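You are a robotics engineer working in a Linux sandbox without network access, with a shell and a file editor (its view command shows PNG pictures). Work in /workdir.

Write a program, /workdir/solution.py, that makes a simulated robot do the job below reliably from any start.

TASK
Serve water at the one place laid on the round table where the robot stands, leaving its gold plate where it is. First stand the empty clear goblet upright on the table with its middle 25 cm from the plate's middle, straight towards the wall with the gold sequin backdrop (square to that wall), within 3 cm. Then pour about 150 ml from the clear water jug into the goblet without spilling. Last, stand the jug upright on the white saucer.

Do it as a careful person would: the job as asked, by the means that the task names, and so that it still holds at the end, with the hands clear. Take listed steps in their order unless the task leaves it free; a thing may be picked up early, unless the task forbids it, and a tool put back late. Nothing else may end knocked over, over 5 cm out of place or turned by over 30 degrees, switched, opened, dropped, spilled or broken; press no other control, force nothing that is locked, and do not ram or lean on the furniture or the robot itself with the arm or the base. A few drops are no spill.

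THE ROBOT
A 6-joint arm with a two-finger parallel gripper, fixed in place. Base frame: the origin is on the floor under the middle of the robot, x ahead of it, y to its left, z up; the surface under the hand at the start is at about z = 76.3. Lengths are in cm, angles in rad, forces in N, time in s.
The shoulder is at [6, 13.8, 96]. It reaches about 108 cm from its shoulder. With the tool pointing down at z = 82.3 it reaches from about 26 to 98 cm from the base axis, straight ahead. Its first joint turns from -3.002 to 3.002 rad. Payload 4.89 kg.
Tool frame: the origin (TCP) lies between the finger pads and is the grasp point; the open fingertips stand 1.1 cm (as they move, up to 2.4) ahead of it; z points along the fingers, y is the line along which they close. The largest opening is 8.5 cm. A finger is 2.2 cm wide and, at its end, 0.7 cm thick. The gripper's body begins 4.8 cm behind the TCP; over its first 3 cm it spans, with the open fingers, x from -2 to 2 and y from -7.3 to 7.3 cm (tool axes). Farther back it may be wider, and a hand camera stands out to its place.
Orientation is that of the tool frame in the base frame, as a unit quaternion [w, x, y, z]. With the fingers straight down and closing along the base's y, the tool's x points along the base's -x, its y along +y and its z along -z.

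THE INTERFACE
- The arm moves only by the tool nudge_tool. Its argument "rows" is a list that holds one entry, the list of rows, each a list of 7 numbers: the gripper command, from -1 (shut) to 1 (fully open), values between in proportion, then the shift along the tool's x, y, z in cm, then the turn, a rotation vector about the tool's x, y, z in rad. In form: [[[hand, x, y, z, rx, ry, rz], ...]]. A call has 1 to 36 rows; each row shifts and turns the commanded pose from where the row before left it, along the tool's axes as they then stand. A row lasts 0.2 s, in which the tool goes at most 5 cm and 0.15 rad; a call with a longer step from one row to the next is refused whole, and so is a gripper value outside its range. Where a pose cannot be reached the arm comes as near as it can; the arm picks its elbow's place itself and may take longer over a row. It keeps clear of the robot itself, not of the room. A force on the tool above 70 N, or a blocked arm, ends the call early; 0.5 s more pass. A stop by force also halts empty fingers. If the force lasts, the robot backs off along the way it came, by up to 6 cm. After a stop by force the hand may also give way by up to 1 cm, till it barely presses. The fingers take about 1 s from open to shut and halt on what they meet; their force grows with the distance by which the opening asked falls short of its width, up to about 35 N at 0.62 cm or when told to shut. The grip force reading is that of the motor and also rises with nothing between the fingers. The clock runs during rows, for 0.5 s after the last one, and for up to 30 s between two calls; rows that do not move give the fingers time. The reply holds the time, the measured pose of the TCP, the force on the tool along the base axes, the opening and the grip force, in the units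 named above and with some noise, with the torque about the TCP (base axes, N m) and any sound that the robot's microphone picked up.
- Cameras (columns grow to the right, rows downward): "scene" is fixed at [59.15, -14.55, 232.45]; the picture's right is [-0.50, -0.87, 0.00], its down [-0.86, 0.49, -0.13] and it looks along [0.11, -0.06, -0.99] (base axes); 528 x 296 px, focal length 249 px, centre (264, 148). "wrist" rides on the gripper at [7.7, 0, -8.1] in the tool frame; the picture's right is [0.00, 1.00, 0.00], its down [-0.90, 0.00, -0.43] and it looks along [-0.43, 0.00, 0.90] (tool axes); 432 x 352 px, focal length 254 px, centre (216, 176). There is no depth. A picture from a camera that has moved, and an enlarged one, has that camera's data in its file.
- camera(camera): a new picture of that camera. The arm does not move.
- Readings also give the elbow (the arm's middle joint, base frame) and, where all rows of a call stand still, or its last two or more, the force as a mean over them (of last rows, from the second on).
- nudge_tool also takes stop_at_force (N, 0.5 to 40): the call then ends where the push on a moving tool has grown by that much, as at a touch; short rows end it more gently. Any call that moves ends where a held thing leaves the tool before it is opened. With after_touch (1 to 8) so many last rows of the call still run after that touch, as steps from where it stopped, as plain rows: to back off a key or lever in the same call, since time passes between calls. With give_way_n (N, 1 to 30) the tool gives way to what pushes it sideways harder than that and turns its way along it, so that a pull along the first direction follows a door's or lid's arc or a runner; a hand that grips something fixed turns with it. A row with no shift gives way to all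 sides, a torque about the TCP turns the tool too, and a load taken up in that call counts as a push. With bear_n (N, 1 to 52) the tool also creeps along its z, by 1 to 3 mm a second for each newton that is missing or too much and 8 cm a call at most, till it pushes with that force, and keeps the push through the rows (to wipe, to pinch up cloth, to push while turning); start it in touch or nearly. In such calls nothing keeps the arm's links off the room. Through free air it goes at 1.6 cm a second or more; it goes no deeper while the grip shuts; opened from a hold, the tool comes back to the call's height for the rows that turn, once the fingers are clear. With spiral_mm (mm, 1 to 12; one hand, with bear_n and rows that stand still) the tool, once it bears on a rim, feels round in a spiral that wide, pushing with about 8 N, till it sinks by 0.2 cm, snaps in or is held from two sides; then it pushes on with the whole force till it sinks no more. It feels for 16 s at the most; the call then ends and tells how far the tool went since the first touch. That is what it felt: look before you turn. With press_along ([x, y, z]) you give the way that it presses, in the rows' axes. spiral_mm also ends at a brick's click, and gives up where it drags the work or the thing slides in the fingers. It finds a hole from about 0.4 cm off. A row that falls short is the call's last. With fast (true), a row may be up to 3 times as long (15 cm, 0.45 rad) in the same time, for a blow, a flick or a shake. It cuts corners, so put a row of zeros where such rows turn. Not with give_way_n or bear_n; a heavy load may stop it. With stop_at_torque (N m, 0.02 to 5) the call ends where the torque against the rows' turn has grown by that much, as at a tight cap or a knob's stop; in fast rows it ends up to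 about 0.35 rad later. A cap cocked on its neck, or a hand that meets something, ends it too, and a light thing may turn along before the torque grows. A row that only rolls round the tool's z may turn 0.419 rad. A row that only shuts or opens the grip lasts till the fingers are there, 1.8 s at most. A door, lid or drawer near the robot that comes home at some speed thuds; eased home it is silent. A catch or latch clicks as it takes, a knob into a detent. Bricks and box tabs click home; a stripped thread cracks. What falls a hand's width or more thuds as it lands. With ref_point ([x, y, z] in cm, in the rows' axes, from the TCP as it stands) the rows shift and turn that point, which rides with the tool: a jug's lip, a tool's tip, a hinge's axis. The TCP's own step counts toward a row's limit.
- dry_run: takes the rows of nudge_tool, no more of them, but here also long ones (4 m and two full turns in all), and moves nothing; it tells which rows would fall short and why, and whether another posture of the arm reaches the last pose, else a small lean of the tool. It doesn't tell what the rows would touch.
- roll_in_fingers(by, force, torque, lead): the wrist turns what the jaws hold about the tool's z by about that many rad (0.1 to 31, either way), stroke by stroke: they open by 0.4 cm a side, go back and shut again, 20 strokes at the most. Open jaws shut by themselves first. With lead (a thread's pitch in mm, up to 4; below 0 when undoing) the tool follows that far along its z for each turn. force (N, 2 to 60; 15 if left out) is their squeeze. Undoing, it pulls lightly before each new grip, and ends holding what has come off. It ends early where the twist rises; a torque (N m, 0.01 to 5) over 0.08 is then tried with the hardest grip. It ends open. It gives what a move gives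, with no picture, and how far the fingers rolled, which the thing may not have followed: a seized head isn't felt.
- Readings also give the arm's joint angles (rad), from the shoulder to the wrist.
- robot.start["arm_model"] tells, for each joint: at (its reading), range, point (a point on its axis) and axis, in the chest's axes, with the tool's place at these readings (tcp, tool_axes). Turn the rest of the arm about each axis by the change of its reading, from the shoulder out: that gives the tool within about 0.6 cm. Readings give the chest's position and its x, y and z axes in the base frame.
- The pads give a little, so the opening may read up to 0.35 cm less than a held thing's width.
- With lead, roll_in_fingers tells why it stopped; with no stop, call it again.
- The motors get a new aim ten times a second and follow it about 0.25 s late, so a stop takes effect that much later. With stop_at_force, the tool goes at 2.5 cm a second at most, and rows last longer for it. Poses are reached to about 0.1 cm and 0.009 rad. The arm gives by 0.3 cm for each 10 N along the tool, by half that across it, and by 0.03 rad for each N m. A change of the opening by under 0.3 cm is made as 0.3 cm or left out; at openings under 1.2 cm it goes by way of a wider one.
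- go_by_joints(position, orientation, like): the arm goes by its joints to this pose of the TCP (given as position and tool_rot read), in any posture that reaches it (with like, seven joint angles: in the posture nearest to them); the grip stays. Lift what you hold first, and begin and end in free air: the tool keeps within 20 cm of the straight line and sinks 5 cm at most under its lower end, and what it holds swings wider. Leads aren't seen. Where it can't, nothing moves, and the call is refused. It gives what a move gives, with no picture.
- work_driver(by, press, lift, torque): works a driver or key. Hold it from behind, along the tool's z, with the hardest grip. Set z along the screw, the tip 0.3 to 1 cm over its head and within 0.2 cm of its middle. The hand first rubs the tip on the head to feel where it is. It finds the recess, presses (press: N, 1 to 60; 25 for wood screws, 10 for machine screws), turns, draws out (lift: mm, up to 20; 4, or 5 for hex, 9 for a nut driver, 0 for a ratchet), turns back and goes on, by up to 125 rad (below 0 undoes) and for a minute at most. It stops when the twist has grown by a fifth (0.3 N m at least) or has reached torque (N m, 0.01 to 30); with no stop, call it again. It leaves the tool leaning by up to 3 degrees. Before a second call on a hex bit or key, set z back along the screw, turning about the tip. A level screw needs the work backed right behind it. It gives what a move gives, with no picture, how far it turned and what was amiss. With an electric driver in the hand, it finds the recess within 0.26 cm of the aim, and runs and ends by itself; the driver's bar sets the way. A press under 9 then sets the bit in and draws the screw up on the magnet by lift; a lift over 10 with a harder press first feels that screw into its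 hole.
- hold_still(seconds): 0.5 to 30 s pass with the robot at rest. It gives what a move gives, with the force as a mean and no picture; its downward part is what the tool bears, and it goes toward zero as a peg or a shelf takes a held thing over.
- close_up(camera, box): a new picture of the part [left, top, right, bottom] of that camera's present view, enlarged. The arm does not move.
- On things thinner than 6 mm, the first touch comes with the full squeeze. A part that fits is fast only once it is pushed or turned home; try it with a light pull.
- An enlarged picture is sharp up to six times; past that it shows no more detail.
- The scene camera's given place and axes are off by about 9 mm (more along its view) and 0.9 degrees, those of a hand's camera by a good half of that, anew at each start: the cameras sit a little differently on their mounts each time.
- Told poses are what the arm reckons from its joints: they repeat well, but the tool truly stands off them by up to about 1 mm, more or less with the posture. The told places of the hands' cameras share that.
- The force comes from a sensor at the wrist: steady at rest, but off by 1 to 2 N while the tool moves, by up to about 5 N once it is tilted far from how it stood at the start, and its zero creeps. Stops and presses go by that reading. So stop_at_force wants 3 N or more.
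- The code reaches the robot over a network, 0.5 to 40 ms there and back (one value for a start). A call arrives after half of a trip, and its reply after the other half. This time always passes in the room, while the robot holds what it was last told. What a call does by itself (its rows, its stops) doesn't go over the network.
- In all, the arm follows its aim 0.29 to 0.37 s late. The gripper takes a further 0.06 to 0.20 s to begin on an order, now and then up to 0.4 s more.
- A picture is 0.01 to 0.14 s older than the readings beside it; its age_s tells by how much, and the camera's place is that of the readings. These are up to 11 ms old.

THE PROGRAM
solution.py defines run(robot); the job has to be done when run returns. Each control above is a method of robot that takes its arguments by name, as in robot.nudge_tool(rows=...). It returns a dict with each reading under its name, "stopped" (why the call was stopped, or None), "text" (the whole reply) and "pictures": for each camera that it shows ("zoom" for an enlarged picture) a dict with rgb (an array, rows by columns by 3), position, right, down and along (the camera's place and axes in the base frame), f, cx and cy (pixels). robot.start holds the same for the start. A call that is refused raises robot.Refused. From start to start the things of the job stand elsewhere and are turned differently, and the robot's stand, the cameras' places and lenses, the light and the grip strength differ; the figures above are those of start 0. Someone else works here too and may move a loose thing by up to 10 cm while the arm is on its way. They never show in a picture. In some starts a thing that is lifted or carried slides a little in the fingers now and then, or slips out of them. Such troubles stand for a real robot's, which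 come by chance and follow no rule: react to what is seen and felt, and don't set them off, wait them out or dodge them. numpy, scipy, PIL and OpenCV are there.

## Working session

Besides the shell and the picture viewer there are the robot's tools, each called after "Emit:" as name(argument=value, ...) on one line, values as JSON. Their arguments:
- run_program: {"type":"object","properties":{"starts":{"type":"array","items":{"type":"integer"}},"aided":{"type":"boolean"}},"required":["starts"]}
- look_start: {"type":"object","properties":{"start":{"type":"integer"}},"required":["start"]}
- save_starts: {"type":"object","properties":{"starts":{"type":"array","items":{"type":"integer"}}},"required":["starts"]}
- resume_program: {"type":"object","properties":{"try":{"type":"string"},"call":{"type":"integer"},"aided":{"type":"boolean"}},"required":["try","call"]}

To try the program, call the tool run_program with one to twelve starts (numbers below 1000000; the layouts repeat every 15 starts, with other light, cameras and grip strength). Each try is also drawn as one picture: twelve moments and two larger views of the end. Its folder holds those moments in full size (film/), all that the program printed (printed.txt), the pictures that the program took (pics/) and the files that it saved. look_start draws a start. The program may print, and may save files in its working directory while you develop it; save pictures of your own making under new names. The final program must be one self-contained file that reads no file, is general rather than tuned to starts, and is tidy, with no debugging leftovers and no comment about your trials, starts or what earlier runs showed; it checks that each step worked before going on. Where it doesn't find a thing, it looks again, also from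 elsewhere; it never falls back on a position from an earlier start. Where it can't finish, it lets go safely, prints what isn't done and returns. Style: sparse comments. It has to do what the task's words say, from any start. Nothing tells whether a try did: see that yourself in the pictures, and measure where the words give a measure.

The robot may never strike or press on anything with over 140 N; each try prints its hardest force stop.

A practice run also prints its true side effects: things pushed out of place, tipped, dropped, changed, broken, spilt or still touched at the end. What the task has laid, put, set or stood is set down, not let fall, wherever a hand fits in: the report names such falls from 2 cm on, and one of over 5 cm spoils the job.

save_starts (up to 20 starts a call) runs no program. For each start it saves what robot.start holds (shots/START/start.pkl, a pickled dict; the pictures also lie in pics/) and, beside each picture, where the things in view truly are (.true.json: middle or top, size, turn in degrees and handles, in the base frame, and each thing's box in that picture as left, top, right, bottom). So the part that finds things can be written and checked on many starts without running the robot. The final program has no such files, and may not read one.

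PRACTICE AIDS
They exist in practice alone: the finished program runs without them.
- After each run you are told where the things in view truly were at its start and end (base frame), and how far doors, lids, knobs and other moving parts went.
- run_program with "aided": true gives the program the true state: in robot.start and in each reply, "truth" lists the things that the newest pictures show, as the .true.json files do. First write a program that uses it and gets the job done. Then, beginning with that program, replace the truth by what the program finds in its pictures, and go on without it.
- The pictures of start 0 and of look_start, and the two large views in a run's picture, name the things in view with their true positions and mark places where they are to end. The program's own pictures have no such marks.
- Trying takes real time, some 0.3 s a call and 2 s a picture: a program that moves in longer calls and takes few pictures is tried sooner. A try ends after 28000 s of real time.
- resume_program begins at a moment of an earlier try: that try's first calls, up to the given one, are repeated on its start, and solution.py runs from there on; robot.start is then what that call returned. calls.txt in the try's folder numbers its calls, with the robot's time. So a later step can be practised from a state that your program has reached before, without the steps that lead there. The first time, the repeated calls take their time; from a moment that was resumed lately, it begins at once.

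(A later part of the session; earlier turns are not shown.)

Emit:
run_program(starts=[0,1,2,3,4,5,6,7,8,9,10,11], aided=true)

```text
start 0: the program ran to its end; ended at 145 s after 96 calls; force stops 0; side effects: none; picture: runs/015_start0/film.png
truly, at the start (base frame, cm): goblet middle [74.3, -20.5, 83.7], turned -135.0 degrees; front round table top [91.9, -42.4, 76.3], turned -135.0 degrees; water jug middle [78.1, -0.3, 86.8], turned -45.0 degrees; saucer top [54.9, 13.9, 76.9], turned 41.0 degrees; saucer middle [54.9, 13.9, 77.3], turned 41.0 degrees
truly, at the end (base frame, cm): goblet middle [58.6, -26.4, 83.7], turned -157.0 degrees; front round table top [91.9, -42.4, 76.3], turned -135.0 degrees; water jug middle [55.6, 11.7, 87.9], turned -69.0 degrees; saucer middle [54.9, 13.9, 77.3], turned 41.0 degrees; charger plate middle [40.8, -9.4, 77.2], turned -135.0 degrees
.11  0.  ]
   extra@ 51 {'taken': ''}
   extra@ 52 {'4.05 times; it has an f, cx and cy of its own': ''}
[52 t=72] inspect saucer [55.   13.77  0.    0.  ] err [ 0.1  -0.13  0.  ]
   extra@ 55 {'taken': ''}
   extra@ 56 {'3.60 times; it has an f, cx and cy of its own': ''}
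[56 t=76] inspect jug [76.49  1.24 -0.78  0.  ] err [-0.05 -0.02  0.29]
   extra@ 59 {'taken': ''}
   extra@ 60 {'4.50 times; it has an f, cx and cy of its own': ''}
[60 t=84] in_place jug True [-0.05 -0.02  0.29]
   extra@ 62 {'taken': ''}
   extra@ 63 {'4.50 times; it has an f, cx and cy of its own': ''}
[63 t=88] in_place jug True [-0.05 -0.02  0.29]
[66 t=96] take jug 1 0.6 1 1.69
   extra@ 68 {'taken': ''}
   extra@ 69 {'4.89 times; it has an f, cx and cy of its own': ''}
[69 t=97] watch_load jug w 1.69 F [-0.72, -3.44, -14.28] vs planned [-1.1  -0.08 -1.93] [2.9 5.8] tilt 5.5 roll -1.4 ERR [-0.09  0.01 -0.12] tilt 6 6 yaw 0
   extra@ 73 {'taken': ''}
   extra@ 74 {'4.94 times; it has an f, cx and cy of its own': ''}
[74 t=111] watch_load jug w 1.48 F [-0.73, -3.96, -12.81] vs planned [-0.55 -0.11 -0.64] [0.9 1.5] tilt 41.2 roll 0.2 ERR [ 0.11 -0.09 -0.19] tilt 41 41 yaw 0
   extra@ 75 {'taken': ''}
   extra@ 76 {'4.77 times; it has an f, cx and cy of its own': ''}
[76 t=111] in_place goblet True [ 0.04 -0.11  0.  ]
   extra@ 77 {'taken': ''}
   extra@ 78 {'5.07 times; it has an f, cx and cy of its own': ''}
[78 t=111] in_place saucer True [ 0.1  -0.14  0.  ]
   extra@ 82 {'taken': ''}
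   extra@ 83 {'4.88 times; it has an f, cx and cy of its own': ''}
[83 t=125] watch_load jug w 1.72 F [0.25, -5.81, -13.9] vs planned [-0.71  0.73 -2.15] [2.4 6.3] tilt 4.7 roll -0.6 ERR [ 0.19  0.09 -0.14] tilt 5 5 yaw -1
   extra@ 86 {'taken': ''}
   extra@ 87 {'4.99 times; it has an f, cx and cy of its own': ''}
[87 t=128] watch_load jug w 1.79 F [-0.52, -5.47, -13.69] vs planned [-1.06  1.08 -2.62] [3.6 7.9] tilt 1.5 roll -0.7 ERR [ 0.19  0.11 -0.23] tilt 2 2 yaw -1
   stop@ 90 stopped in row 26: the force on the tool changed by as much as was asked; the commanded pose now lies on the row's line, as far along as the tool got [-0.5, -4.2, -12.2] 1.64
   extra@ 90 {'stopped in row 26': "the force on the tool changed by as much as was asked; the commanded pose now lies on the row's line, as far along as the tool got"}
[92 t=140] let_go
   extra@ 95 {'taken': ''}
   extra@ 96 {'3.62 times; it has an f, cx and cy of its own': ''}
[96 t=145] inspect jug [55.27 13.51 -1.21  1.2 ] err [ 0.46 -0.24 -0.54]

start 1: the program ran to its end; ended at 138 s after 95 calls; force stops 0; side effects: none; picture: runs/015_start1/film.png
truly, at the start (base frame, cm): goblet middle [77.8, -17.0, 83.7], turned -135.0 degrees; front round table top [95.5, -38.9, 76.3], turned -135.0 degrees; water jug middle [81.2, 15.3, 86.8], turned 38.0 degrees; saucer top [58.0, 12.7, 76.9], turned -135.0 degrees; charger plate middle [42.4, -9.0, 77.2], turned -135.0 degrees; flat-topped centrepiece stand middle [93.3, -38.6, 133.3], turned -97.0 degrees
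truly, at the end (base frame, cm): goblet middle [60.2, -26.4, 83.7], turned -134.0 degrees; front round table top [95.5, -38.9, 76.3], turned -135.0 degrees; water jug middle [60.1, 14.1, 88.1], turned 33.0 degrees; saucer middle [58.0, 12.8, 77.3], turned -135.0 degrees
truly, parts that move: flat-topped stand chandelier turns from -35 (shut) to 35 (open) degrees: 0 at the start, 0 to 0 on the way, 0 at the end
 0.02 0.  ]
   extra@ 51 {'taken': ''}
   extra@ 52 {'3.12 times; it has an f, cx and cy of its own': ''}
[52 t=74] inspect saucer [58.09 12.77  0.    0.  ] err [0.09 0.07 0.  ]
   extra@ 55 {'taken': ''}
   extra@ 56 {'2.83 times; it has an f, cx and cy of its own': ''}
[56 t=77] inspect jug [79.4  13.86  0.65  0.  ] err [-0.07 -0.09 -0.86]
   extra@ 60 {'taken': ''}
   extra@ 61 {'3.54 times; it has an f, cx and cy of its own': ''}
[61 t=90] in_place jug True [-0.07 -0.09 -0.86]
   extra@ 63 {'taken': ''}
   extra@ 64 {'3.54 times; it has an f, cx and cy of its own': ''}
[64 t=94] in_place jug True [-0.07 -0.09 -0.86]
[67 t=103] take jug -1 0.8 1 1.52
   extra@ 69 {'taken': ''}
   extra@ 70 {'3.85 times; it has an f, cx and cy of its own': ''}
[70 t=104] watch_load jug w 1.52 F [-0.3, -0.75, -11.82] vs planned [-0.05  0.1  -0.07] [-0.2 -0.6] tilt -0.2 roll -0.2 ERR [-0.18 -0.29  0.22] tilt 0 1 yaw 0
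   extra@ 73 {'taken': ''}
   extra@ 74 {'3.68 times; it has an f, cx and cy of its own': ''}
[74 t=112] watch_load jug w 1.49 F [-0.83, -1.33, -11.59] vs planned [-0.    0.5  -0.23] [-0.9  0.1] tilt 46.5 roll 1.6 ERR [-0.14 -0.07 -0.07] tilt 47 47 yaw 1
   extra@ 75 {'taken': ''}
   extra@ 76 {'3.57 times; it has an f, cx and cy of its own': ''}
[76 t=112] in_place goblet True [0.1  0.02 0.  ]
   extra@ 77 {'taken': ''}
   extra@ 78 {'3.90 times; it has an f, cx and cy of its own': ''}
[78 t=112] in_place saucer True [0.09 0.07 0.  ]
   extra@ 81 {'taken': ''}
   extra@ 82 {'3.78 times; it has an f, cx and cy of its own': ''}
[82 t=120] watch_load jug w 1.52 F [-0.5, -0.99, -11.45] vs planned [-0.26  0.51 -0.4 ] [-1.8 -0.3] tilt -0.0 roll 0.2 ERR [-0.2  -0.07 -0.05] tilt 0 1 yaw 0
   extra@ 85 {'taken': ''}
   extra@ 86 {'3.87 times; it has an f, cx and cy of its own': ''}
[86 t=123] watch_load jug w 1.52 F [-0.35, -0.57, -11.46] vs planned [-0.25  0.53 -0.5 ] [-1.7 -0.4] tilt 0.1 roll 0.3 ERR [-0.22 -0.05 -0.2 ] tilt 0 1 yaw 0
   stop@ 89 stopped in row 23: the force on the tool changed by as much as was asked; the commanded pose now lies on the row's line, as far along as the tool got [-1.4, -1.6, -8.3] 1.52
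   extra@ 89 {'stopped in row 23': "the force on the tool changed by as much as was asked; the commanded pose now lies on the row's line, as far along as the tool got"}
[91 t=135] let_go
   extra@ 94 {'taken': ''}
   extra@ 95 {'2.80 times; it has an f, cx and cy of its own': ''}
[95 t=138] inspect jug [58.06 12.78  0.59  1.2 ] err [-0.19 -0.13  0.76]

start 2: the program crashed; ended at 135 s after 90 calls; force stops 0; side effects: jug is still touched; picture: runs/015_start2/film.png
truly, at the start (base frame, cm): goblet middle [43.0, -72.0, 83.7], turned 180.0 degrees; front round table top [40.0, -100.0, 76.3], turned 180.0 degrees; water jug middle [51.4, -51.9, 86.8], turned 178.0 degrees; saucer top [60.1, -34.1, 76.9], turned -2.0 degrees; charger plate middle [22.5, -45.8, 77.2], turned 180.0 degrees
truly, at the end (base frame, cm): goblet middle [22.6, -70.9, 83.7], turned -150.0 degrees; front round table top [40.0, -100.0, 76.3], turned 180.0 degrees; water jug middle [58.2, -33.3, 87.9], turned 157.0 degrees; saucer middle [60.3, -34.2, 77.3], turned -2.0 degrees; charger plate middle [22.5, -45.8, 77.2], turned 180.0 degrees
'}
[53 t=77] inspect saucer [ 60.12 -34.14   0.     0.  ] err [ 0.02 -0.04  0.  ]
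   extra@ 56 {'taken': ''}
   extra@ 57 {'3.01 times; it has an f, cx and cy of its own': ''}
[57 t=80] inspect jug [ 53.83 -52.04   3.1    0.  ] err [ 0.23 -0.06 -0.52]
   extra@ 60 {'taken': ''}
   extra@ 61 {'3.77 times; it has an f, cx and cy of its own': ''}
[61 t=86] in_place jug True [ 0.23 -0.06 -0.52]
   extra@ 63 {'taken': ''}
   extra@ 64 {'3.77 times; it has an f, cx and cy of its own': ''}
[64 t=90] in_place jug True [ 0.23 -0.06 -0.52]
[67 t=98] take jug 1 0.6 -1 1.8
   extra@ 69 {'taken': ''}
   extra@ 70 {'4.08 times; it has an f, cx and cy of its own': ''}
[70 t=99] watch_load jug w 1.8 F [0.54, 0.18, -11.97] vs planned [ 1.2   0.61 -3.19] [3.  9.8] tilt 10.0 roll -3.0 ERR [-0.    0.13 -0.33] tilt 10 9 yaw -1
   extra@ 73 {'taken': ''}
   extra@ 74 {'4.52 times; it has an f, cx and cy of its own': ''}
[74 t=109] watch_load jug w 1.48 F [0.55, 1.72, -12.44] vs planned [-0.21  0.3  -0.96] [0.6 2.4] tilt 38.4 roll 1.6 ERR [ 0.06 -0.06 -0.14] tilt 38 38 yaw 0
   extra@ 75 {'taken': ''}
   extra@ 76 {'4.30 times; it has an f, cx and cy of its own': ''}
[76 t=109] in_place goblet True [-0.    0.03  0.  ]
   extra@ 77 {'taken': ''}
   extra@ 78 {'4.25 times; it has an f, cx and cy of its own': ''}
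[78 t=109] in_place saucer True [ 0.04 -0.02  0.  ]
   extra@ 82 {'taken': ''}
   extra@ 83 {'4.05 times; it has an f, cx and cy of its own': ''}
[83 t=121] watch_load jug w 1.87 F [0.71, 0.65, -12.02] vs planned [ 1.5  -0.29 -3.9 ] [ 3.9 11.7] tilt 9.5 roll -2.8 ERR [-0.05  0.18 -0.4 ] tilt 10 8 yaw 0
   extra@ 86 {'taken': ''}
   extra@ 87 {'4.15 times; it has an f, cx and cy of its own': ''}
[87 t=124] watch_load jug w 2.05 F [0.47, 0.88, -11.78] vs planned [ 2.6  -0.42 -4.71] [ 6.7 15. ] tilt 3.3 roll -0.9 ERR [-0.05  0.08 -0.54] tilt 3 2 yaw -1
Traceback (most recent call last):
  File "solution.py", line 1162, in run
    Waiter(robot).serve()
    ~~~~~~~~~~~~~~~~~~~^^
  File "solution.py", line 1094, in serve
    self.set_down(seat(self.things["saucer"]))
    ~~~~~~~~~~~~~^^^^^^^^^^^^^^^^^^^^^^^^^^^^^
  File "solution.py", line 1063, in set_down
    raise Trouble(f"the {hold.NAME} did not come to stand")
<run_path>.Trouble: the jug did not come to stand

start 3: the program crashed; ended at 113 s after 80 calls; force stops 0; side effects: jug tipped; spilled 511 ml or g; charger was pushed out of place; jug was dropped, not set down; something was spilt; picture: runs/015_start3/film.png
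truly, at the start (base frame, cm): goblet middle [48.0, -77.0, 83.7], turned 180.0 degrees; front round table top [45.0, -105.0, 76.3], turned 180.0 degrees; water jug middle [63.9, -58.0, 86.8], turned -171.0 degrees; saucer top [64.0, -40.7, 76.9], turned -88.0 degrees
truly, at the end (base frame, cm): goblet middle [28.6, -72.8, 83.7], turned 157.0 degrees; front round table top [45.0, -105.0, 76.3], turned 180.0 degrees; water jug middle [49.5, -50.1, 81.1], turned 41.0 degrees; saucer top [64.0, -40.7, 76.9], turned -88.0 degrees; charger plate middle [15.0, -40.8, 77.2], turned 166.0 degrees; saucer middle [64.0, -40.7, 77.3], turned -88.0 degrees
63 {'taken': ''}
   extra@ 64 {'2.61 times; it has an f, cx and cy of its own': ''}
[64 t=84] in_place jug True [ 0.22 -0.06 -0.86]
[67 t=92] take jug 1 0.8 -1 1.77
   extra@ 69 {'taken': ''}
   extra@ 70 {'2.85 times; it has an f, cx and cy of its own': ''}
[70 t=93] watch_load jug w 1.77 F [-2.68, -1.79, -14.55] vs planned [ 0.44  2.29 -1.74] [8.1 5.6] tilt 5.9 roll -1.6 ERR [ 0.33 -0.   -0.05] tilt 6 7 yaw 0
   extra@ 74 {'taken': ''}
   extra@ 75 {'3.62 times; it has an f, cx and cy of its own': ''}
[75 t=105] watch_load jug w 1.52 F [-0.25, -1.31, -13.2] vs planned [-0.07  0.56 -0.72] [1.4 1.6] tilt 41.2 roll -0.1 ERR [0.51 0.23 0.11] tilt 41 41 yaw -1
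   extra@ 76 {'taken': ''}
   extra@ 77 {'3.31 times; it has an f, cx and cy of its own': ''}
[77 t=105] in_place goblet True [ 0.01 -0.09  0.  ]
   extra@ 78 {'taken': ''}
   extra@ 79 {'2.79 times; it has an f, cx and cy of its own': ''}
[79 t=105] in_place saucer True [ 0.01 -0.1   0.  ]
!!MOVED charger plate [28.4, -47.6, 77.2] 180.0 [15.0, -40.8, 77.2] 166.0 0 call 80
   stop@ 80 stopped in row 33: the held thing left the tool; the commanded pose is now the measured one [-2.2, -2.2, -0.3] 0.0
   extra@ 80 {'stopped in row 33': 'the held thing left the tool; the commanded pose is now the measured one'}
Traceback (most recent call last):
  File "solution.py", line 1162, in run
    Waiter(robot).serve()
    ~~~~~~~~~~~~~~~~~~~^^
  File "solution.py", line 1094, in serve
    self.set_down(seat(self.things["saucer"]))
    ~~~~~~~~~~~~~^^^^^^^^^^^^^^^^^^^^^^^^^^^^^
  File "solution.py", line 1056, in set_down
    self.carry(hold.way_to_stand(self.load_state(), place, self.things))
    ~~~~~~~~~~^^^^^^^^^^^^^^^^^^^^^^^^^^^^^^^^^^^^^^^^^^^^^^^^^^^^^^^^^^
  File "solution.py", line 1051, in carry
    self.arm.trace([self.arm.aim] + [self.hold.tool(state) for state in states], speed)
    ~~~~~~~~~~~~~~^^^^^^^^^^^^^^^^^^^^^^^^^^^^^^^^^^^^^^^^^^^^^^^^^^^^^^^^^^^^^^^^^^^^^
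  File "solution.py", line 504, in trace
    return self.send(rows, **options)
           ~~~~~~~~~^^^^^^^^^^^^^^^^^
  File "solution.py", line 487, in send
    raise Trouble(stopped or "the arm fell short of its aim")
<run_path>.Trouble: stopped in row 33: the held thing left the tool; the commanded pose is now the measured one

start 4: the program crashed; ended at 111 s after 76 calls; force stops 0; side effects: goblet tipped; picture: runs/015_start4/film.png
truly, at the start (base frame, cm): goblet middle [48.0, -77.0, 83.7], turned 180.0 degrees; front round table top [45.0, -105.0, 76.3], turned 180.0 degrees; water jug middle [76.1, -56.3, 86.8], turned 3.0 degrees; saucer top [55.8, -39.9, 76.9], turned 71.0 degrees
truly, at the end (base frame, cm): goblet middle [30.8, -76.3, 80.0], turned 26.0 degrees; front round table top [45.0, -105.0, 76.3], turned 180.0 degrees; water jug middle [76.1, -56.3, 86.8], turned 3.0 degrees; saucer top [55.8, -39.9, 76.9], turned 71.0 degrees; charger plate middle [27.5, -50.8, 77.2], turned -180.0 degrees; fork middle [0.2, -61.4, 77.1], turned -33.0 degrees
x and cy of its own': ''}
   load not seen
[32 t=46] watch_load goblet w 0.96 F [1.11, 0.67, -0.42] vs planned [0. 0. 0.] [0. 0.] tilt -0.1 roll -0.1 ERR [-0.63  1.13  1.51] tilt 0 55 yaw 103
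   extra@ 35 {'taken': ''}
   extra@ 36 {'3.78 times; it has an f, cx and cy of its own': ''}
   load not seen
[36 t=51] watch_load goblet w 0.96 F [-0.13, 0.25, -0.62] vs planned [0. 0. 0.] [0. 0.] tilt -0.1 roll -0.2 ERR [-0.17  1.72  1.73] tilt 0 54 yaw 104
   extra@ 39 {'taken': ''}
   extra@ 40 {'3.80 times; it has an f, cx and cy of its own': ''}
   load not seen
[40 t=54] watch_load goblet w 0.96 F [-0.4, 0.52, -0.21] vs planned [0. 0. 0.] [0. 0.] tilt -0.1 roll -0.2 ERR [-0.11  1.79  1.73] tilt 0 54 yaw 104
   stop@ 43 stopped in row 5: the force on the tool changed by as much as was asked; the commanded pose now lies on the row's line, as far along as the tool got [-0.3, -0.8, 2.2] 0.96
   extra@ 43 {'stopped in row 5': "the force on the tool changed by as much as was asked; the commanded pose now lies on the row's line, as far along as the tool got"}
!!MOVED goblet [25.8, -78.1, 83.0] 164.0 [30.8, -76.3, 80.0] 26.0 87 call 45
[45 t=63] let_go
   extra@ 48 {'taken': ''}
   extra@ 49 {'2.77 times; it has an f, cx and cy of its own': ''}
   extra@ 52 {'taken': ''}
   extra@ 53 {'2.77 times; it has an f, cx and cy of its own': ''}
   extra@ 56 {'taken': ''}
   extra@ 57 {'2.77 times; it has an f, cx and cy of its own': ''}
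   extra@ 60 {'taken': ''}
   extra@ 63 {'taken': ''}
   extra@ 66 {'taken': ''}
   extra@ 67 {'1.28 times; it has an f, cx and cy of its own': ''}
   extra@ 70 {'taken': ''}
   extra@ 73 {'taken': ''}
   extra@ 76 {'taken': ''}
Traceback (most recent call last):
  File "solution.py", line 1162, in run
    Waiter(robot).serve()
    ~~~~~~~~~~~~~~~~~~~^^
  File "solution.py", line 1082, in serve
    self.inspect("goblet")
    ~~~~~~~~~~~~^^^^^^^^^^
  File "solution.py", line 1135, in g
    try:r=f(self,*a,**k)
          ~^^^^^^^^^^^^^
  File "solution.py", line 1006, in inspect
    self.survey()
    ~~~~~~~~~~~^^
  File "solution.py", line 1135, in g
    try:r=f(self,*a,**k)
          ~^^^^^^^^^^^^^
  File "solution.py", line 979, in survey
    raise Trouble("not found: " + ", ".join(missing))
<run_path>.Trouble: not found: goblet

start 5: the program crashed; ended at 78 s after 57 calls; force stops 0; side effects: none; picture: runs/015_start5/film.png
truly, at the start (base frame, cm): goblet middle [43.0, -72.0, 83.7], turned 180.0 degrees; front round table top [40.0, -100.0, 76.3], turned 180.0 degrees; water jug middle [68.7, -49.4, 86.8], turned 104.0 degrees; saucer top [50.5, -34.1, 76.9], turned -95.0 degrees
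truly, at the end (base frame, cm): goblet middle [22.6, -70.9, 83.7], turned 158.0 degrees; front round table top [40.0, -100.0, 76.3], turned 180.0 degrees; water jug middle [68.7, -49.4, 86.8], turned 104.0 degrees; saucer top [50.5, -34.1, 76.9], turned -95.0 degrees; saucer middle [50.5, -34.1, 77.3], turned -95.0 degrees; charger plate middle [22.5, -45.8, 77.2], turned 180.0 degrees; fork middle [88.0, -56.9, 77.1], turned -124.0 degrees
, cx and cy of its own': ''}
[23 t=34] in_place goblet True [0.06 0.28 0.  ]
   extra@ 25 {'taken': ''}
   extra@ 26 {'3.19 times; it has an f, cx and cy of its own': ''}
[26 t=38] in_place goblet True [0.06 0.28 0.  ]
[29 t=46] take goblet   -1 1.05
   extra@ 31 {'taken': ''}
   extra@ 32 {'3.45 times; it has an f, cx and cy of its own': ''}
[32 t=47] watch_load goblet w 1.05 F [-2.38, 0.11, -3.64] vs planned [0.23 0.16 0.25] [ 1.4 -0. ] tilt -0.0 roll 0.1 ERR [0.2  0.32 0.28] tilt 0 0 yaw 119
   extra@ 35 {'taken': ''}
   extra@ 36 {'3.74 times; it has an f, cx and cy of its own': ''}
[36 t=53] watch_load goblet w 1.05 F [-2.56, -0.5, -3.58] vs planned [0.29 0.14 0.33] [ 1.6 -0.1] tilt 0.3 roll 0.2 ERR [0.35 0.32 0.39] tilt 0 0 yaw 118
   extra@ 39 {'taken': ''}
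   extra@ 40 {'3.76 times; it has an f, cx and cy of its own': ''}
[40 t=56] watch_load goblet w 1.05 F [-2.17, -0.94, -3.38] vs planned [0.3  0.14 0.38] [ 1.7 -0. ] tilt 0.4 roll 0.1 ERR [0.37 0.25 0.44] tilt 0 0 yaw 119
   stop@ 43 stopped in row 12: the force on the tool changed by as much as was asked; the commanded pose now lies on the row's line, as far along as the tool got [-2.4, -0.8, -1.3] 1.05
   extra@ 43 {'stopped in row 12': "the force on the tool changed by as much as was asked; the commanded pose now lies on the row's line, as far along as the tool got"}
[45 t=66] let_go
   extra@ 48 {'taken': ''}
   extra@ 49 {'2.74 times; it has an f, cx and cy of its own': ''}
[49 t=69] inspect goblet [ 22.7  -70.63   0.     0.  ] err [0.1  0.27 0.  ]
   extra@ 52 {'taken': ''}
   extra@ 53 {'2.60 times; it has an f, cx and cy of its own': ''}
[53 t=74] inspect saucer [ 50.56 -33.81   0.     0.  ] err [0.06 0.29 0.  ]
   extra@ 56 {'taken': ''}
   extra@ 57 {'2.17 times; it has an f, cx and cy of its own': ''}
[57 t=78] inspect jug [ 69.38 -51.42   1.84   0.  ] err [0.15 0.12 1.45]
Traceback (most recent call last):
  File "solution.py", line 1162, in run
    Waiter(robot).serve()
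    ~~~~~~~~~~~~~~~~~~~^^
  File "solution.py", line 1085, in serve
    self.take(plan_pouring(self.things), self.things["jug"])
              ~~~~~~~~~~~~^^^^^^^^^^^^^
  File "solution.py", line 442, in plan_pouring
    raise Trouble("there is no way to pour")
<run_path>.Trouble: there is no way to pour

start 6: the program ran to its end; ended at 140 s after 96 calls; force stops 0; side effects: none; picture: runs/015_start6/film.png
truly, at the start (base frame, cm): goblet middle [43.0, -72.0, 83.7], turned 180.0 degrees; front round table top [40.0, -100.0, 76.3], turned 180.0 degrees; water jug middle [69.5, -47.6, 86.8], turned 7.0 degrees; saucer top [50.4, -31.5, 76.9], turned -94.0 degrees; charger plate middle [22.5, -45.8, 77.2], turned -180.0 degrees
truly, at the end (base frame, cm): goblet middle [22.5, -70.8, 83.7], turned 160.0 degrees; front round table top [40.0, -100.0, 76.3], turned 180.0 degrees; water jug middle [52.8, -30.8, 88.0], turned 9.0 degrees; saucer middle [50.5, -31.5, 77.3], turned -92.0 degrees
truly, parts that move: flat-topped stand chandelier turns from -35 (shut) to 35 (open) degrees: 0 at the start, 0 to 0 on the way, 0 at the end
aken': ''}
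   extra@ 53 {'2.91 times; it has an f, cx and cy of its own': ''}
[53 t=72] inspect saucer [ 50.48 -31.59   0.     0.  ] err [ 0.08 -0.09  0.  ]
   extra@ 56 {'taken': ''}
   extra@ 57 {'2.51 times; it has an f, cx and cy of its own': ''}
[57 t=76] inspect jug [ 67.25 -48.01   0.11   0.  ] err [-0.07 -0.14 -0.88]
   extra@ 61 {'taken': ''}
   extra@ 62 {'3.13 times; it has an f, cx and cy of its own': ''}
[62 t=90] in_place jug True [-0.07 -0.14 -0.88]
   extra@ 64 {'taken': ''}
   extra@ 65 {'3.13 times; it has an f, cx and cy of its own': ''}
[65 t=94] in_place jug True [-0.07 -0.14 -0.88]
[68 t=102] take jug -1 0.6 1 2.24
   extra@ 70 {'taken': ''}
   extra@ 71 {'3.40 times; it has an f, cx and cy of its own': ''}
[71 t=103] watch_load jug w 2.24 F [-0.91, -0.27, -13.29] vs planned [-1.88  1.29 -4.93] [-5.8 15.5] tilt 15.2 roll 4.8 ERR [-0.07 -0.11 -0.02] tilt 16 16 yaw 1
   extra@ 74 {'taken': ''}
   extra@ 75 {'3.65 times; it has an f, cx and cy of its own': ''}
[75 t=111] watch_load jug w 1.89 F [-0.84, -0.5, -12.6] vs planned [ 0.28  0.67 -2.82] [-1.9  8.1] tilt 37.7 roll -0.1 ERR [-0.13 -0.15  0.1 ] tilt 38 38 yaw -1
   extra@ 76 {'taken': ''}
   extra@ 77 {'3.54 times; it has an f, cx and cy of its own': ''}
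[77 t=111] in_place goblet False [-0.07 -0.07  0.  ]
   extra@ 78 {'taken': ''}
   extra@ 79 {'3.64 times; it has an f, cx and cy of its own': ''}
[79 t=111] in_place saucer True [ 0.11 -0.07  0.  ]
   extra@ 82 {'taken': ''}
   extra@ 83 {'3.54 times; it has an f, cx and cy of its own': ''}
[83 t=120] watch_load jug w 2.53 F [-1.01, -0.46, -13.01] vs planned [-3.01  0.3  -6.01] [-8.1 19.3] tilt 10.9 roll 5.5 ERR [0.   0.01 0.19] tilt 12 12 yaw 0
   extra@ 86 {'taken': ''}
   extra@ 87 {'3.62 times; it has an f, cx and cy of its own': ''}
[87 t=124] watch_load jug w 2.69 F [-1.48, -0.16, -12.79] vs planned [-4.61  0.25 -6.32] [-13.4  22.8] tilt 2.5 roll 1.5 ERR [ 0.02 -0.1   0.02] tilt 3 3 yaw -1
   stop@ 90 stopped in row 18: the force on the tool changed by as much as was asked; the commanded pose now lies on the row's line, as far along as the tool got [-1.3, -0.7, -10.4] 2.59
   extra@ 90 {'stopped in row 18': "the force on the tool changed by as much as was asked; the commanded pose now lies on the row's line, as far along as the tool got"}
[92 t=136] let_go
   extra@ 95 {'taken': ''}
   extra@ 96 {'2.62 times; it has an f, cx and cy of its own': ''}
[96 t=140] inspect jug [ 50.76 -31.89   0.14   1.2 ] err [ 0.14 -0.75 -1.07]

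start 7: the program crashed; ended at 86 s after 59 calls; force stops 0; side effects: none; picture: runs/015_start7/film.png
truly, at the start (base frame, cm): goblet middle [43.0, -77.0, 83.7], turned 180.0 degrees; front round table top [40.0, -105.0, 76.3], turned 180.0 degrees; water jug middle [51.5, -52.7, 86.8], turned -24.0 degrees; saucer top [72.1, -46.0, 76.9], turned 86.0 degrees; fork middle [-4.8, -61.4, 77.1], turned -33.0 degrees
truly, at the end (base frame, cm): goblet middle [23.0, -75.5, 83.7], turned 157.0 degrees; front round table top [40.0, -105.0, 76.3], turned 180.0 degrees; water jug middle [51.5, -52.7, 86.8], turned -24.0 degrees; saucer top [72.1, -46.0, 76.9], turned 86.0 degrees
 -0.2 ERR [-0.2  -0.24  0.19] tilt 1 1 yaw 115
   stop@ 43 stopped in row 14: the force on the tool changed by as much as was asked; the commanded pose now lies on the row's line, as far along as the tool got [0.0, -0.8, 2.8] 0.99
   extra@ 43 {'stopped in row 14': "the force on the tool changed by as much as was asked; the commanded pose now lies on the row's line, as far along as the tool got"}
[45 t=66] let_go
   extra@ 48 {'taken': ''}
   extra@ 49 {'2.86 times; it has an f, cx and cy of its own': ''}
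[49 t=69] inspect goblet [ 22.89 -75.51   0.     0.  ] err [-0.11 -0.01  0.  ]
   extra@ 52 {'taken': ''}
   extra@ 53 {'3.08 times; it has an f, cx and cy of its own': ''}
[53 t=75] inspect saucer [ 72.09 -46.04   0.     0.  ] err [-0.01 -0.04  0.  ]
   extra@ 56 {'taken': ''}
   extra@ 57 {'2.66 times; it has an f, cx and cy of its own': ''}
[57 t=79] inspect jug [ 49.24 -51.77  -0.44   0.  ] err [-0.25  0.03 -1.11]
   extra@ 58 {'out of reach, approached as far as the arm can': "row 25 (row 25: the arm can't take that pose from this posture; short by 0.8 cm and 0.07 rad)"}
   extra@ 59 {'out of reach, approached as far as the arm can': "row 1 (row 1: the arm can't take that pose from this posture; short by 1.5 cm and 0.087 rad)"}
Traceback (most recent call last):
  File "solution.py", line 1162, in run
    Waiter(robot).serve()
    ~~~~~~~~~~~~~~~~~~~^^
  File "solution.py", line 1085, in serve
    self.take(plan_pouring(self.things), self.things["jug"])
    ~~~~~~~~~^^^^^^^^^^^^^^^^^^^^^^^^^^^^^^^^^^^^^^^^^^^^^^^
  File "solution.py", line 1135, in g
    try:r=f(self,*a,**k)
          ~^^^^^^^^^^^^^
  File "solution.py", line 1018, in take
    arm.travel(joints_for(backed_off(tool, hold.APPROACH), hold.flip), self.things)
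    ~~~~~~~~~~^^^^^^^^^^^^^^^^^^^^^^^^^^^^^^^^^^^^^^^^^^^^^^^^^^^^^^^^^^^^^^^^^^^^^
  File "solution.py", line 537, in travel
    self.trace([self.aim] + [tool_pose(q) for q in states], 3.5)
    ~~~~~~~~~~^^^^^^^^^^^^^^^^^^^^^^^^^^^^^^^^^^^^^^^^^^^^^^^^^^
  File "solution.py", line 504, in trace
    return self.send(rows, **options)
           ~~~~~~~~~^^^^^^^^^^^^^^^^^
  File "solution.py", line 487, in send
    raise Trouble(stopped or "the arm fell short of its aim")
<run_path>.Trouble: the arm fell short of its aim

start 8: the program ran to its end; ended at 145 s after 96 calls; force stops 0; side effects: none; picture: runs/015_start8/film.png
truly, at the start (base frame, cm): goblet middle [77.8, -17.0, 83.7], turned -135.0 degrees; front round table top [95.5, -38.9, 76.3], turned -135.0 degrees; water jug middle [81.6, 3.3, 86.8], turned -45.0 degrees; saucer top [67.5, 21.6, 76.9], turned -128.0 degrees; charger plate middle [43.5, -8.7, 77.2], turned -135.0 degrees
truly, at the end (base frame, cm): goblet middle [61.3, -26.2, 83.7], turned -135.0 degrees; front round table top [95.5, -38.9, 76.3], turned -135.0 degrees; water jug middle [68.9, 19.6, 88.0], turned -59.0 degrees; saucer middle [67.6, 21.6, 77.3], turned -128.0 degrees; charger plate middle [43.5, -8.7, 77.2], turned -135.0 degrees
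r [0.05 0.17 0.  ]
   extra@ 51 {'taken': ''}
   extra@ 52 {'2.02 times; it has an f, cx and cy of its own': ''}
[52 t=74] inspect saucer [67.55 21.74  0.    0.  ] err [0.05 0.14 0.  ]
   extra@ 55 {'taken': ''}
   extra@ 56 {'1.90 times; it has an f, cx and cy of its own': ''}
[56 t=78] inspect jug [79.93  5.09 -0.78  0.  ] err [-0.12  0.24  0.1 ]
   extra@ 59 {'taken': ''}
   extra@ 60 {'2.38 times; it has an f, cx and cy of its own': ''}
[60 t=85] in_place jug True [-0.12  0.24  0.1 ]
   extra@ 62 {'taken': ''}
   extra@ 63 {'2.38 times; it has an f, cx and cy of its own': ''}
[63 t=89] in_place jug True [-0.12  0.24  0.1 ]
[66 t=97] take jug 1 0.6 1 1.48
   extra@ 68 {'taken': ''}
   extra@ 69 {'2.58 times; it has an f, cx and cy of its own': ''}
[69 t=98] watch_load jug w 1.48 F [2.52, -0.34, -13.07] vs planned [-0.28  0.13 -0.63] [0.2 1.6] tilt 1.4 roll -0.3 ERR [-0.24  0.23 -0.11] tilt 1 2 yaw 0
   extra@ 73 {'taken': ''}
   extra@ 74 {'3.03 times; it has an f, cx and cy of its own': ''}
[74 t=112] watch_load jug w 1.48 F [1.97, 0.79, -14.91] vs planned [ 0.45 -0.47 -0.91] [-2.   2.2] tilt 46.1 roll -0.5 ERR [-0.15  0.24 -0.13] tilt 46 46 yaw -2
   extra@ 75 {'taken': ''}
   extra@ 76 {'2.82 times; it has an f, cx and cy of its own': ''}
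[76 t=112] in_place goblet True [0.04 0.18 0.  ]
   extra@ 77 {'taken': ''}
   extra@ 78 {'2.52 times; it has an f, cx and cy of its own': ''}
[78 t=112] in_place saucer True [0.03 0.14 0.  ]
   extra@ 82 {'taken': ''}
   extra@ 83 {'2.34 times; it has an f, cx and cy of its own': ''}
[83 t=127] watch_load jug w 1.51 F [2.48, -0.44, -13.11] vs planned [-0.02  0.53 -1.03] [1.1 2. ] tilt -0.5 roll -1.1 ERR [-0.34  0.13 -0.13] tilt 1 0 yaw -1
   extra@ 86 {'taken': ''}
   extra@ 87 {'2.40 times; it has an f, cx and cy of its own': ''}
[87 t=130] watch_load jug w 1.51 F [3.45, -0.59, -13.13] vs planned [-0.03  0.52 -1.09] [1.5 1.7] tilt -0.4 roll -0.5 ERR [-0.33  0.25 -0.24] tilt 1 1 yaw 0
   stop@ 90 stopped in row 22: the force on the tool changed by as much as was asked; the commanded pose now lies on the row's line, as far along as the tool got [2.0, -0.1, -11.2] 1.48
   extra@ 90 {'stopped in row 22': "the force on the tool changed by as much as was asked; the commanded pose now lies on the row's line, as far along as the tool got"}
[92 t=141] let_go
   extra@ 95 {'taken': ''}
   extra@ 96 {'1.76 times; it has an f, cx and cy of its own': ''}
[96 t=145] inspect jug [67.5  21.56 -1.06  1.2 ] err [-0.27  0.08 -1.65]

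start 9: the program crashed; ended at 74 s after 57 calls; force stops 0; side effects: none; picture: runs/015_start9/film.png
truly, at the start (base frame, cm): goblet middle [48.0, -77.0, 83.7], turned 180.0 degrees; front round table top [45.0, -105.0, 76.3], turned 180.0 degrees; water jug middle [65.0, -65.4, 86.8], turned -90.0 degrees; saucer top [66.6, -42.4, 76.9], turned -127.0 degrees
truly, at the end (base frame, cm): goblet middle [37.3, -70.9, 83.7], turned 157.0 degrees; front round table top [45.0, -105.0, 76.3], turned 180.0 degrees; water jug middle [65.0, -65.4, 86.8], turned -90.0 degrees; saucer top [66.6, -42.4, 76.9], turned -127.0 degrees; saucer middle [66.6, -42.4, 77.3], turned -127.0 degrees; charger plate middle [37.4, -46.0, 77.2], turned 180.0 degrees
34] in_place goblet True [-0.11 -0.12  0.  ]
   extra@ 25 {'taken': ''}
   extra@ 26 {'2.98 times; it has an f, cx and cy of its own': ''}
[26 t=37] in_place goblet True [-0.11 -0.12  0.  ]
[29 t=45] take goblet   -1 1.03
   extra@ 31 {'taken': ''}
   extra@ 32 {'3.28 times; it has an f, cx and cy of its own': ''}
[32 t=46] watch_load goblet w 1.03 F [-1.12, -1.26, -2.71] vs planned [-0.04 -0.09  0.1 ] [-0.5 -0.4] tilt -0.2 roll -0.1 ERR [-0.07 -0.15  0.05] tilt 0 0 yaw 118
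   extra@ 35 {'taken': ''}
   extra@ 36 {'3.48 times; it has an f, cx and cy of its own': ''}
[36 t=50] watch_load goblet w 1.03 F [1.03, -1.73, -2.66] vs planned [ 0.01 -0.07  0.13] [ 0.  -0.3] tilt 0.0 roll -0.4 ERR [-0.02 -0.08  0.1 ] tilt 0 0 yaw 118
   extra@ 39 {'taken': ''}
   extra@ 40 {'3.50 times; it has an f, cx and cy of its own': ''}
[40 t=53] watch_load goblet w 1.03 F [0.27, -1.09, -2.09] vs planned [ 0.2  -0.08  0.29] [ 1.3 -0.4] tilt 0.0 roll -0.0 ERR [ 0.27 -0.14  0.3 ] tilt 0 0 yaw 119
   stop@ 43 stopped in row 14: the force on the tool changed by as much as was asked; the commanded pose now lies on the row's line, as far along as the tool got [0.9, -1.3, -0.4] 1.03
   extra@ 43 {'stopped in row 14': "the force on the tool changed by as much as was asked; the commanded pose now lies on the row's line, as far along as the tool got"}
[45 t=63] let_go
   extra@ 48 {'taken': ''}
   extra@ 49 {'2.52 times; it has an f, cx and cy of its own': ''}
[49 t=66] inspect goblet [ 37.22 -71.04   0.     0.  ] err [-0.08 -0.14  0.  ]
   extra@ 52 {'taken': ''}
   extra@ 53 {'2.32 times; it has an f, cx and cy of its own': ''}
[53 t=70] inspect saucer [ 66.57 -42.48   0.     0.  ] err [-0.03 -0.08  0.  ]
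   extra@ 56 {'taken': ''}
   extra@ 57 {'2.08 times; it has an f, cx and cy of its own': ''}
[57 t=74] inspect jug [ 64.94 -63.09  -1.57   0.  ] err [-0.06  0.11  0.31]
Traceback (most recent call last):
  File "solution.py", line 1162, in run
    Waiter(robot).serve()
    ~~~~~~~~~~~~~~~~~~~^^
  File "solution.py", line 1085, in serve
    self.take(plan_pouring(self.things), self.things["jug"])
              ~~~~~~~~~~~~^^^^^^^^^^^^^
  File "solution.py", line 442, in plan_pouring
    raise Trouble("there is no way to pour")
<run_path>.Trouble: there is no way to pour

start 10: the program crashed; ended at 119 s after 78 calls; force stops 0; side effects: goblet tipped; picture: runs/015_start10/film.png
truly, at the start (base frame, cm): goblet middle [43.0, -72.0, 83.7], turned 180.0 degrees; front round table top [40.0, -100.0, 76.3], turned 180.0 degrees; water jug middle [60.0, -60.4, 86.8], turned -90.0 degrees; saucer top [63.4, -36.4, 76.9], turned 72.0 degrees; charger plate middle [34.5, -43.0, 77.2], turned -180.0 degrees; saucer middle [63.4, -36.4, 77.3], turned 72.0 degrees
truly, at the end (base frame, cm): goblet middle [38.4, -66.2, 80.0], turned -84.0 degrees; front round table top [40.0, -100.0, 76.3], turned 180.0 degrees; water jug middle [60.0, -60.4, 86.8], turned -90.0 degrees; saucer top [63.4, -36.4, 76.9], turned 72.0 degrees; charger plate middle [34.5, -43.0, 77.2], turned -180.0 degrees; fork middle [-4.8, -56.4, 77.1], turned -33.0 degrees
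truly, parts that move: flat-topped stand chandelier turns from -35 (shut) to 35 (open) degrees: 0 at the start, 0 to 0 on the way, 0 at the end
 ''}
   extra@ 32 {'3.29 times; it has an f, cx and cy of its own': ''}
[32 t=46] watch_load goblet w 0.99 F [-3.6, 1.96, -3.24] vs planned [-0.46 -0.02 -0.05] [ -2.6 -10.4] tilt -10.6 roll -5.5 ERR [ 0.44 -0.36  1.09] tilt 12 16 yaw 109
   extra@ 35 {'taken': ''}
   extra@ 36 {'3.35 times; it has an f, cx and cy of its own': ''}
   load not seen
[36 t=52] watch_load goblet w 0.99 F [-5.38, 2.23, -2.34] vs planned [-0.29 -0.34 -0.12] [ -3.5 -10.6] tilt -0.2 roll -0.2 ERR [-1.17  0.48  1.49] tilt 0 46 yaw 102
   extra@ 39 {'taken': ''}
   extra@ 40 {'3.38 times; it has an f, cx and cy of its own': ''}
   load not seen
[40 t=54] watch_load goblet w 0.99 F [-5.27, 2.33, -2.28] vs planned [-0.29 -0.34 -0.12] [ -3.5 -10.6] tilt -0.3 roll -0.2 ERR [-1.15  0.48  1.5 ] tilt 0 46 yaw 102
   stop@ 43 stopped in row 4: the force on the tool changed by as much as was asked; the commanded pose now lies on the row's line, as far along as the tool got [-4.9, 2.2, -0.2] 0.99
   extra@ 43 {'stopped in row 4': "the force on the tool changed by as much as was asked; the commanded pose now lies on the row's line, as far along as the tool got"}
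[45 t=63] let_go
   extra@ 48 {'taken': ''}
   extra@ 49 {'2.47 times; it has an f, cx and cy of its own': ''}
   extra@ 52 {'taken': ''}
   extra@ 53 {'2.47 times; it has an f, cx and cy of its own': ''}
   extra@ 57 {'taken': ''}
   extra@ 58 {'2.47 times; it has an f, cx and cy of its own': ''}
   extra@ 62 {'taken': ''}
   extra@ 65 {'taken': ''}
   extra@ 68 {'taken': ''}
   extra@ 69 {'1.18 times; it has an f, cx and cy of its own': ''}
   extra@ 72 {'taken': ''}
   extra@ 75 {'taken': ''}
   extra@ 78 {'taken': ''}
Traceback (most recent call last):
  File "solution.py", line 1162, in run
    Waiter(robot).serve()
    ~~~~~~~~~~~~~~~~~~~^^
  File "solution.py", line 1082, in serve
    self.inspect("goblet")
    ~~~~~~~~~~~~^^^^^^^^^^
  File "solution.py", line 1135, in g
    try:r=f(self,*a,**k)
          ~^^^^^^^^^^^^^
  File "solution.py", line 1006, in inspect
    self.survey()
    ~~~~~~~~~~~^^
  File "solution.py", line 1135, in g
    try:r=f(self,*a,**k)
          ~^^^^^^^^^^^^^
  File "solution.py", line 979, in survey
    raise Trouble("not found: " + ", ".join(missing))
<run_path>.Trouble: not found: goblet

start 11: the program ran to its end; ended at 129 s after 95 calls; force stops 0; side effects: none; picture: runs/015_start11/film.png
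truly, at the start (base frame, cm): goblet middle [38.0, -77.0, 83.7], turned 180.0 degrees; front round table top [35.0, -105.0, 76.3], turned 180.0 degrees; water jug middle [60.0, -55.3, 86.8], turned 92.0 degrees; saucer top [44.7, -45.9, 76.9], turned 1.0 degrees
truly, at the end (base frame, cm): goblet middle [18.2, -75.5, 83.7], turned 165.0 degrees; front round table top [35.0, -105.0, 76.3], turned 180.0 degrees; water jug middle [46.9, -45.2, 88.0], turned 18.0 degrees; saucer middle [44.7, -45.9, 77.3], turned 0.0 degrees
truly, parts that move: flat-topped stand chandelier turns from -35 (shut) to 35 (open) degrees: 0 at the start, 0 to 0 on the way, 0 at the end
0.  ]
   extra@ 52 {'taken': ''}
   extra@ 53 {'2.61 times; it has an f, cx and cy of its own': ''}
[53 t=73] inspect saucer [ 44.71 -45.89   0.     0.  ] err [0.01 0.01 0.  ]
   extra@ 56 {'taken': ''}
   extra@ 57 {'2.33 times; it has an f, cx and cy of its own': ''}
[57 t=77] inspect jug [ 60.13 -57.7    1.61   0.  ] err [ 0.05 -0.2   0.38]
   extra@ 60 {'taken': ''}
   extra@ 61 {'2.92 times; it has an f, cx and cy of its own': ''}
[61 t=81] in_place jug True [ 0.05 -0.2   0.38]
   extra@ 63 {'taken': ''}
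   extra@ 64 {'2.92 times; it has an f, cx and cy of its own': ''}
[64 t=85] in_place jug True [ 0.05 -0.2   0.38]
[67 t=93] take jug -1 0.6 -1 1.56
   extra@ 69 {'taken': ''}
   extra@ 70 {'3.17 times; it has an f, cx and cy of its own': ''}
[70 t=94] watch_load jug w 1.56 F [1.04, -0.75, -12.62] vs planned [-0.32 -0.57 -1.29] [-1.9  3.9] tilt 4.5 roll 0.9 ERR [-0.01 -0.23  0.07] tilt 5 5 yaw 0
   extra@ 73 {'taken': ''}
   extra@ 74 {'3.75 times; it has an f, cx and cy of its own': ''}
[74 t=103] watch_load jug w 1.48 F [0.66, 0.25, -12.85] vs planned [ 0.17  0.21 -0.61] [-0.4  1.7] tilt 43.6 roll -0.2 ERR [-0.18 -0.08 -0.12] tilt 44 43 yaw 0
   extra@ 75 {'taken': ''}
   extra@ 76 {'3.62 times; it has an f, cx and cy of its own': ''}
[76 t=103] in_place goblet False [ 0.   -0.07  0.  ]
   extra@ 77 {'taken': ''}
   extra@ 78 {'3.27 times; it has an f, cx and cy of its own': ''}
[78 t=103] in_place saucer True [0.02 0.02 0.  ]
   extra@ 81 {'taken': ''}
   extra@ 82 {'3.11 times; it has an f, cx and cy of its own': ''}
[82 t=110] watch_load jug w 1.61 F [0.02, -0.24, -12.81] vs planned [-0.7   0.07 -1.36] [-2.  4.] tilt 2.7 roll 1.2 ERR [-0.2  -0.04  0.02] tilt 3 3 yaw 0
   extra@ 85 {'taken': ''}
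   extra@ 86 {'3.18 times; it has an f, cx and cy of its own': ''}
[86 t=113] watch_load jug w 1.61 F [0.3, 0.18, -13.18] vs planned [-0.83  0.06 -1.44] [-2.2  4.3] tilt 0.3 roll 0.3 ERR [-0.2  -0.06  0.06] tilt 0 1 yaw 0
   stop@ 89 stopped in row 23: the force on the tool changed by as much as was asked; the commanded pose now lies on the row's line, as far along as the tool got [-0.5, 0.3, -11.3] 1.48
   extra@ 89 {'stopped in row 23': "the force on the tool changed by as much as was asked; the commanded pose now lies on the row's line, as far along as the tool got"}
[91 t=125] let_go
   extra@ 94 {'taken': ''}
   extra@ 95 {'2.31 times; it has an f, cx and cy of its own': ''}
[95 t=129] inspect jug [ 44.87 -45.91   0.34   1.2 ] err [ 0.06 -0.04  1.73]
```

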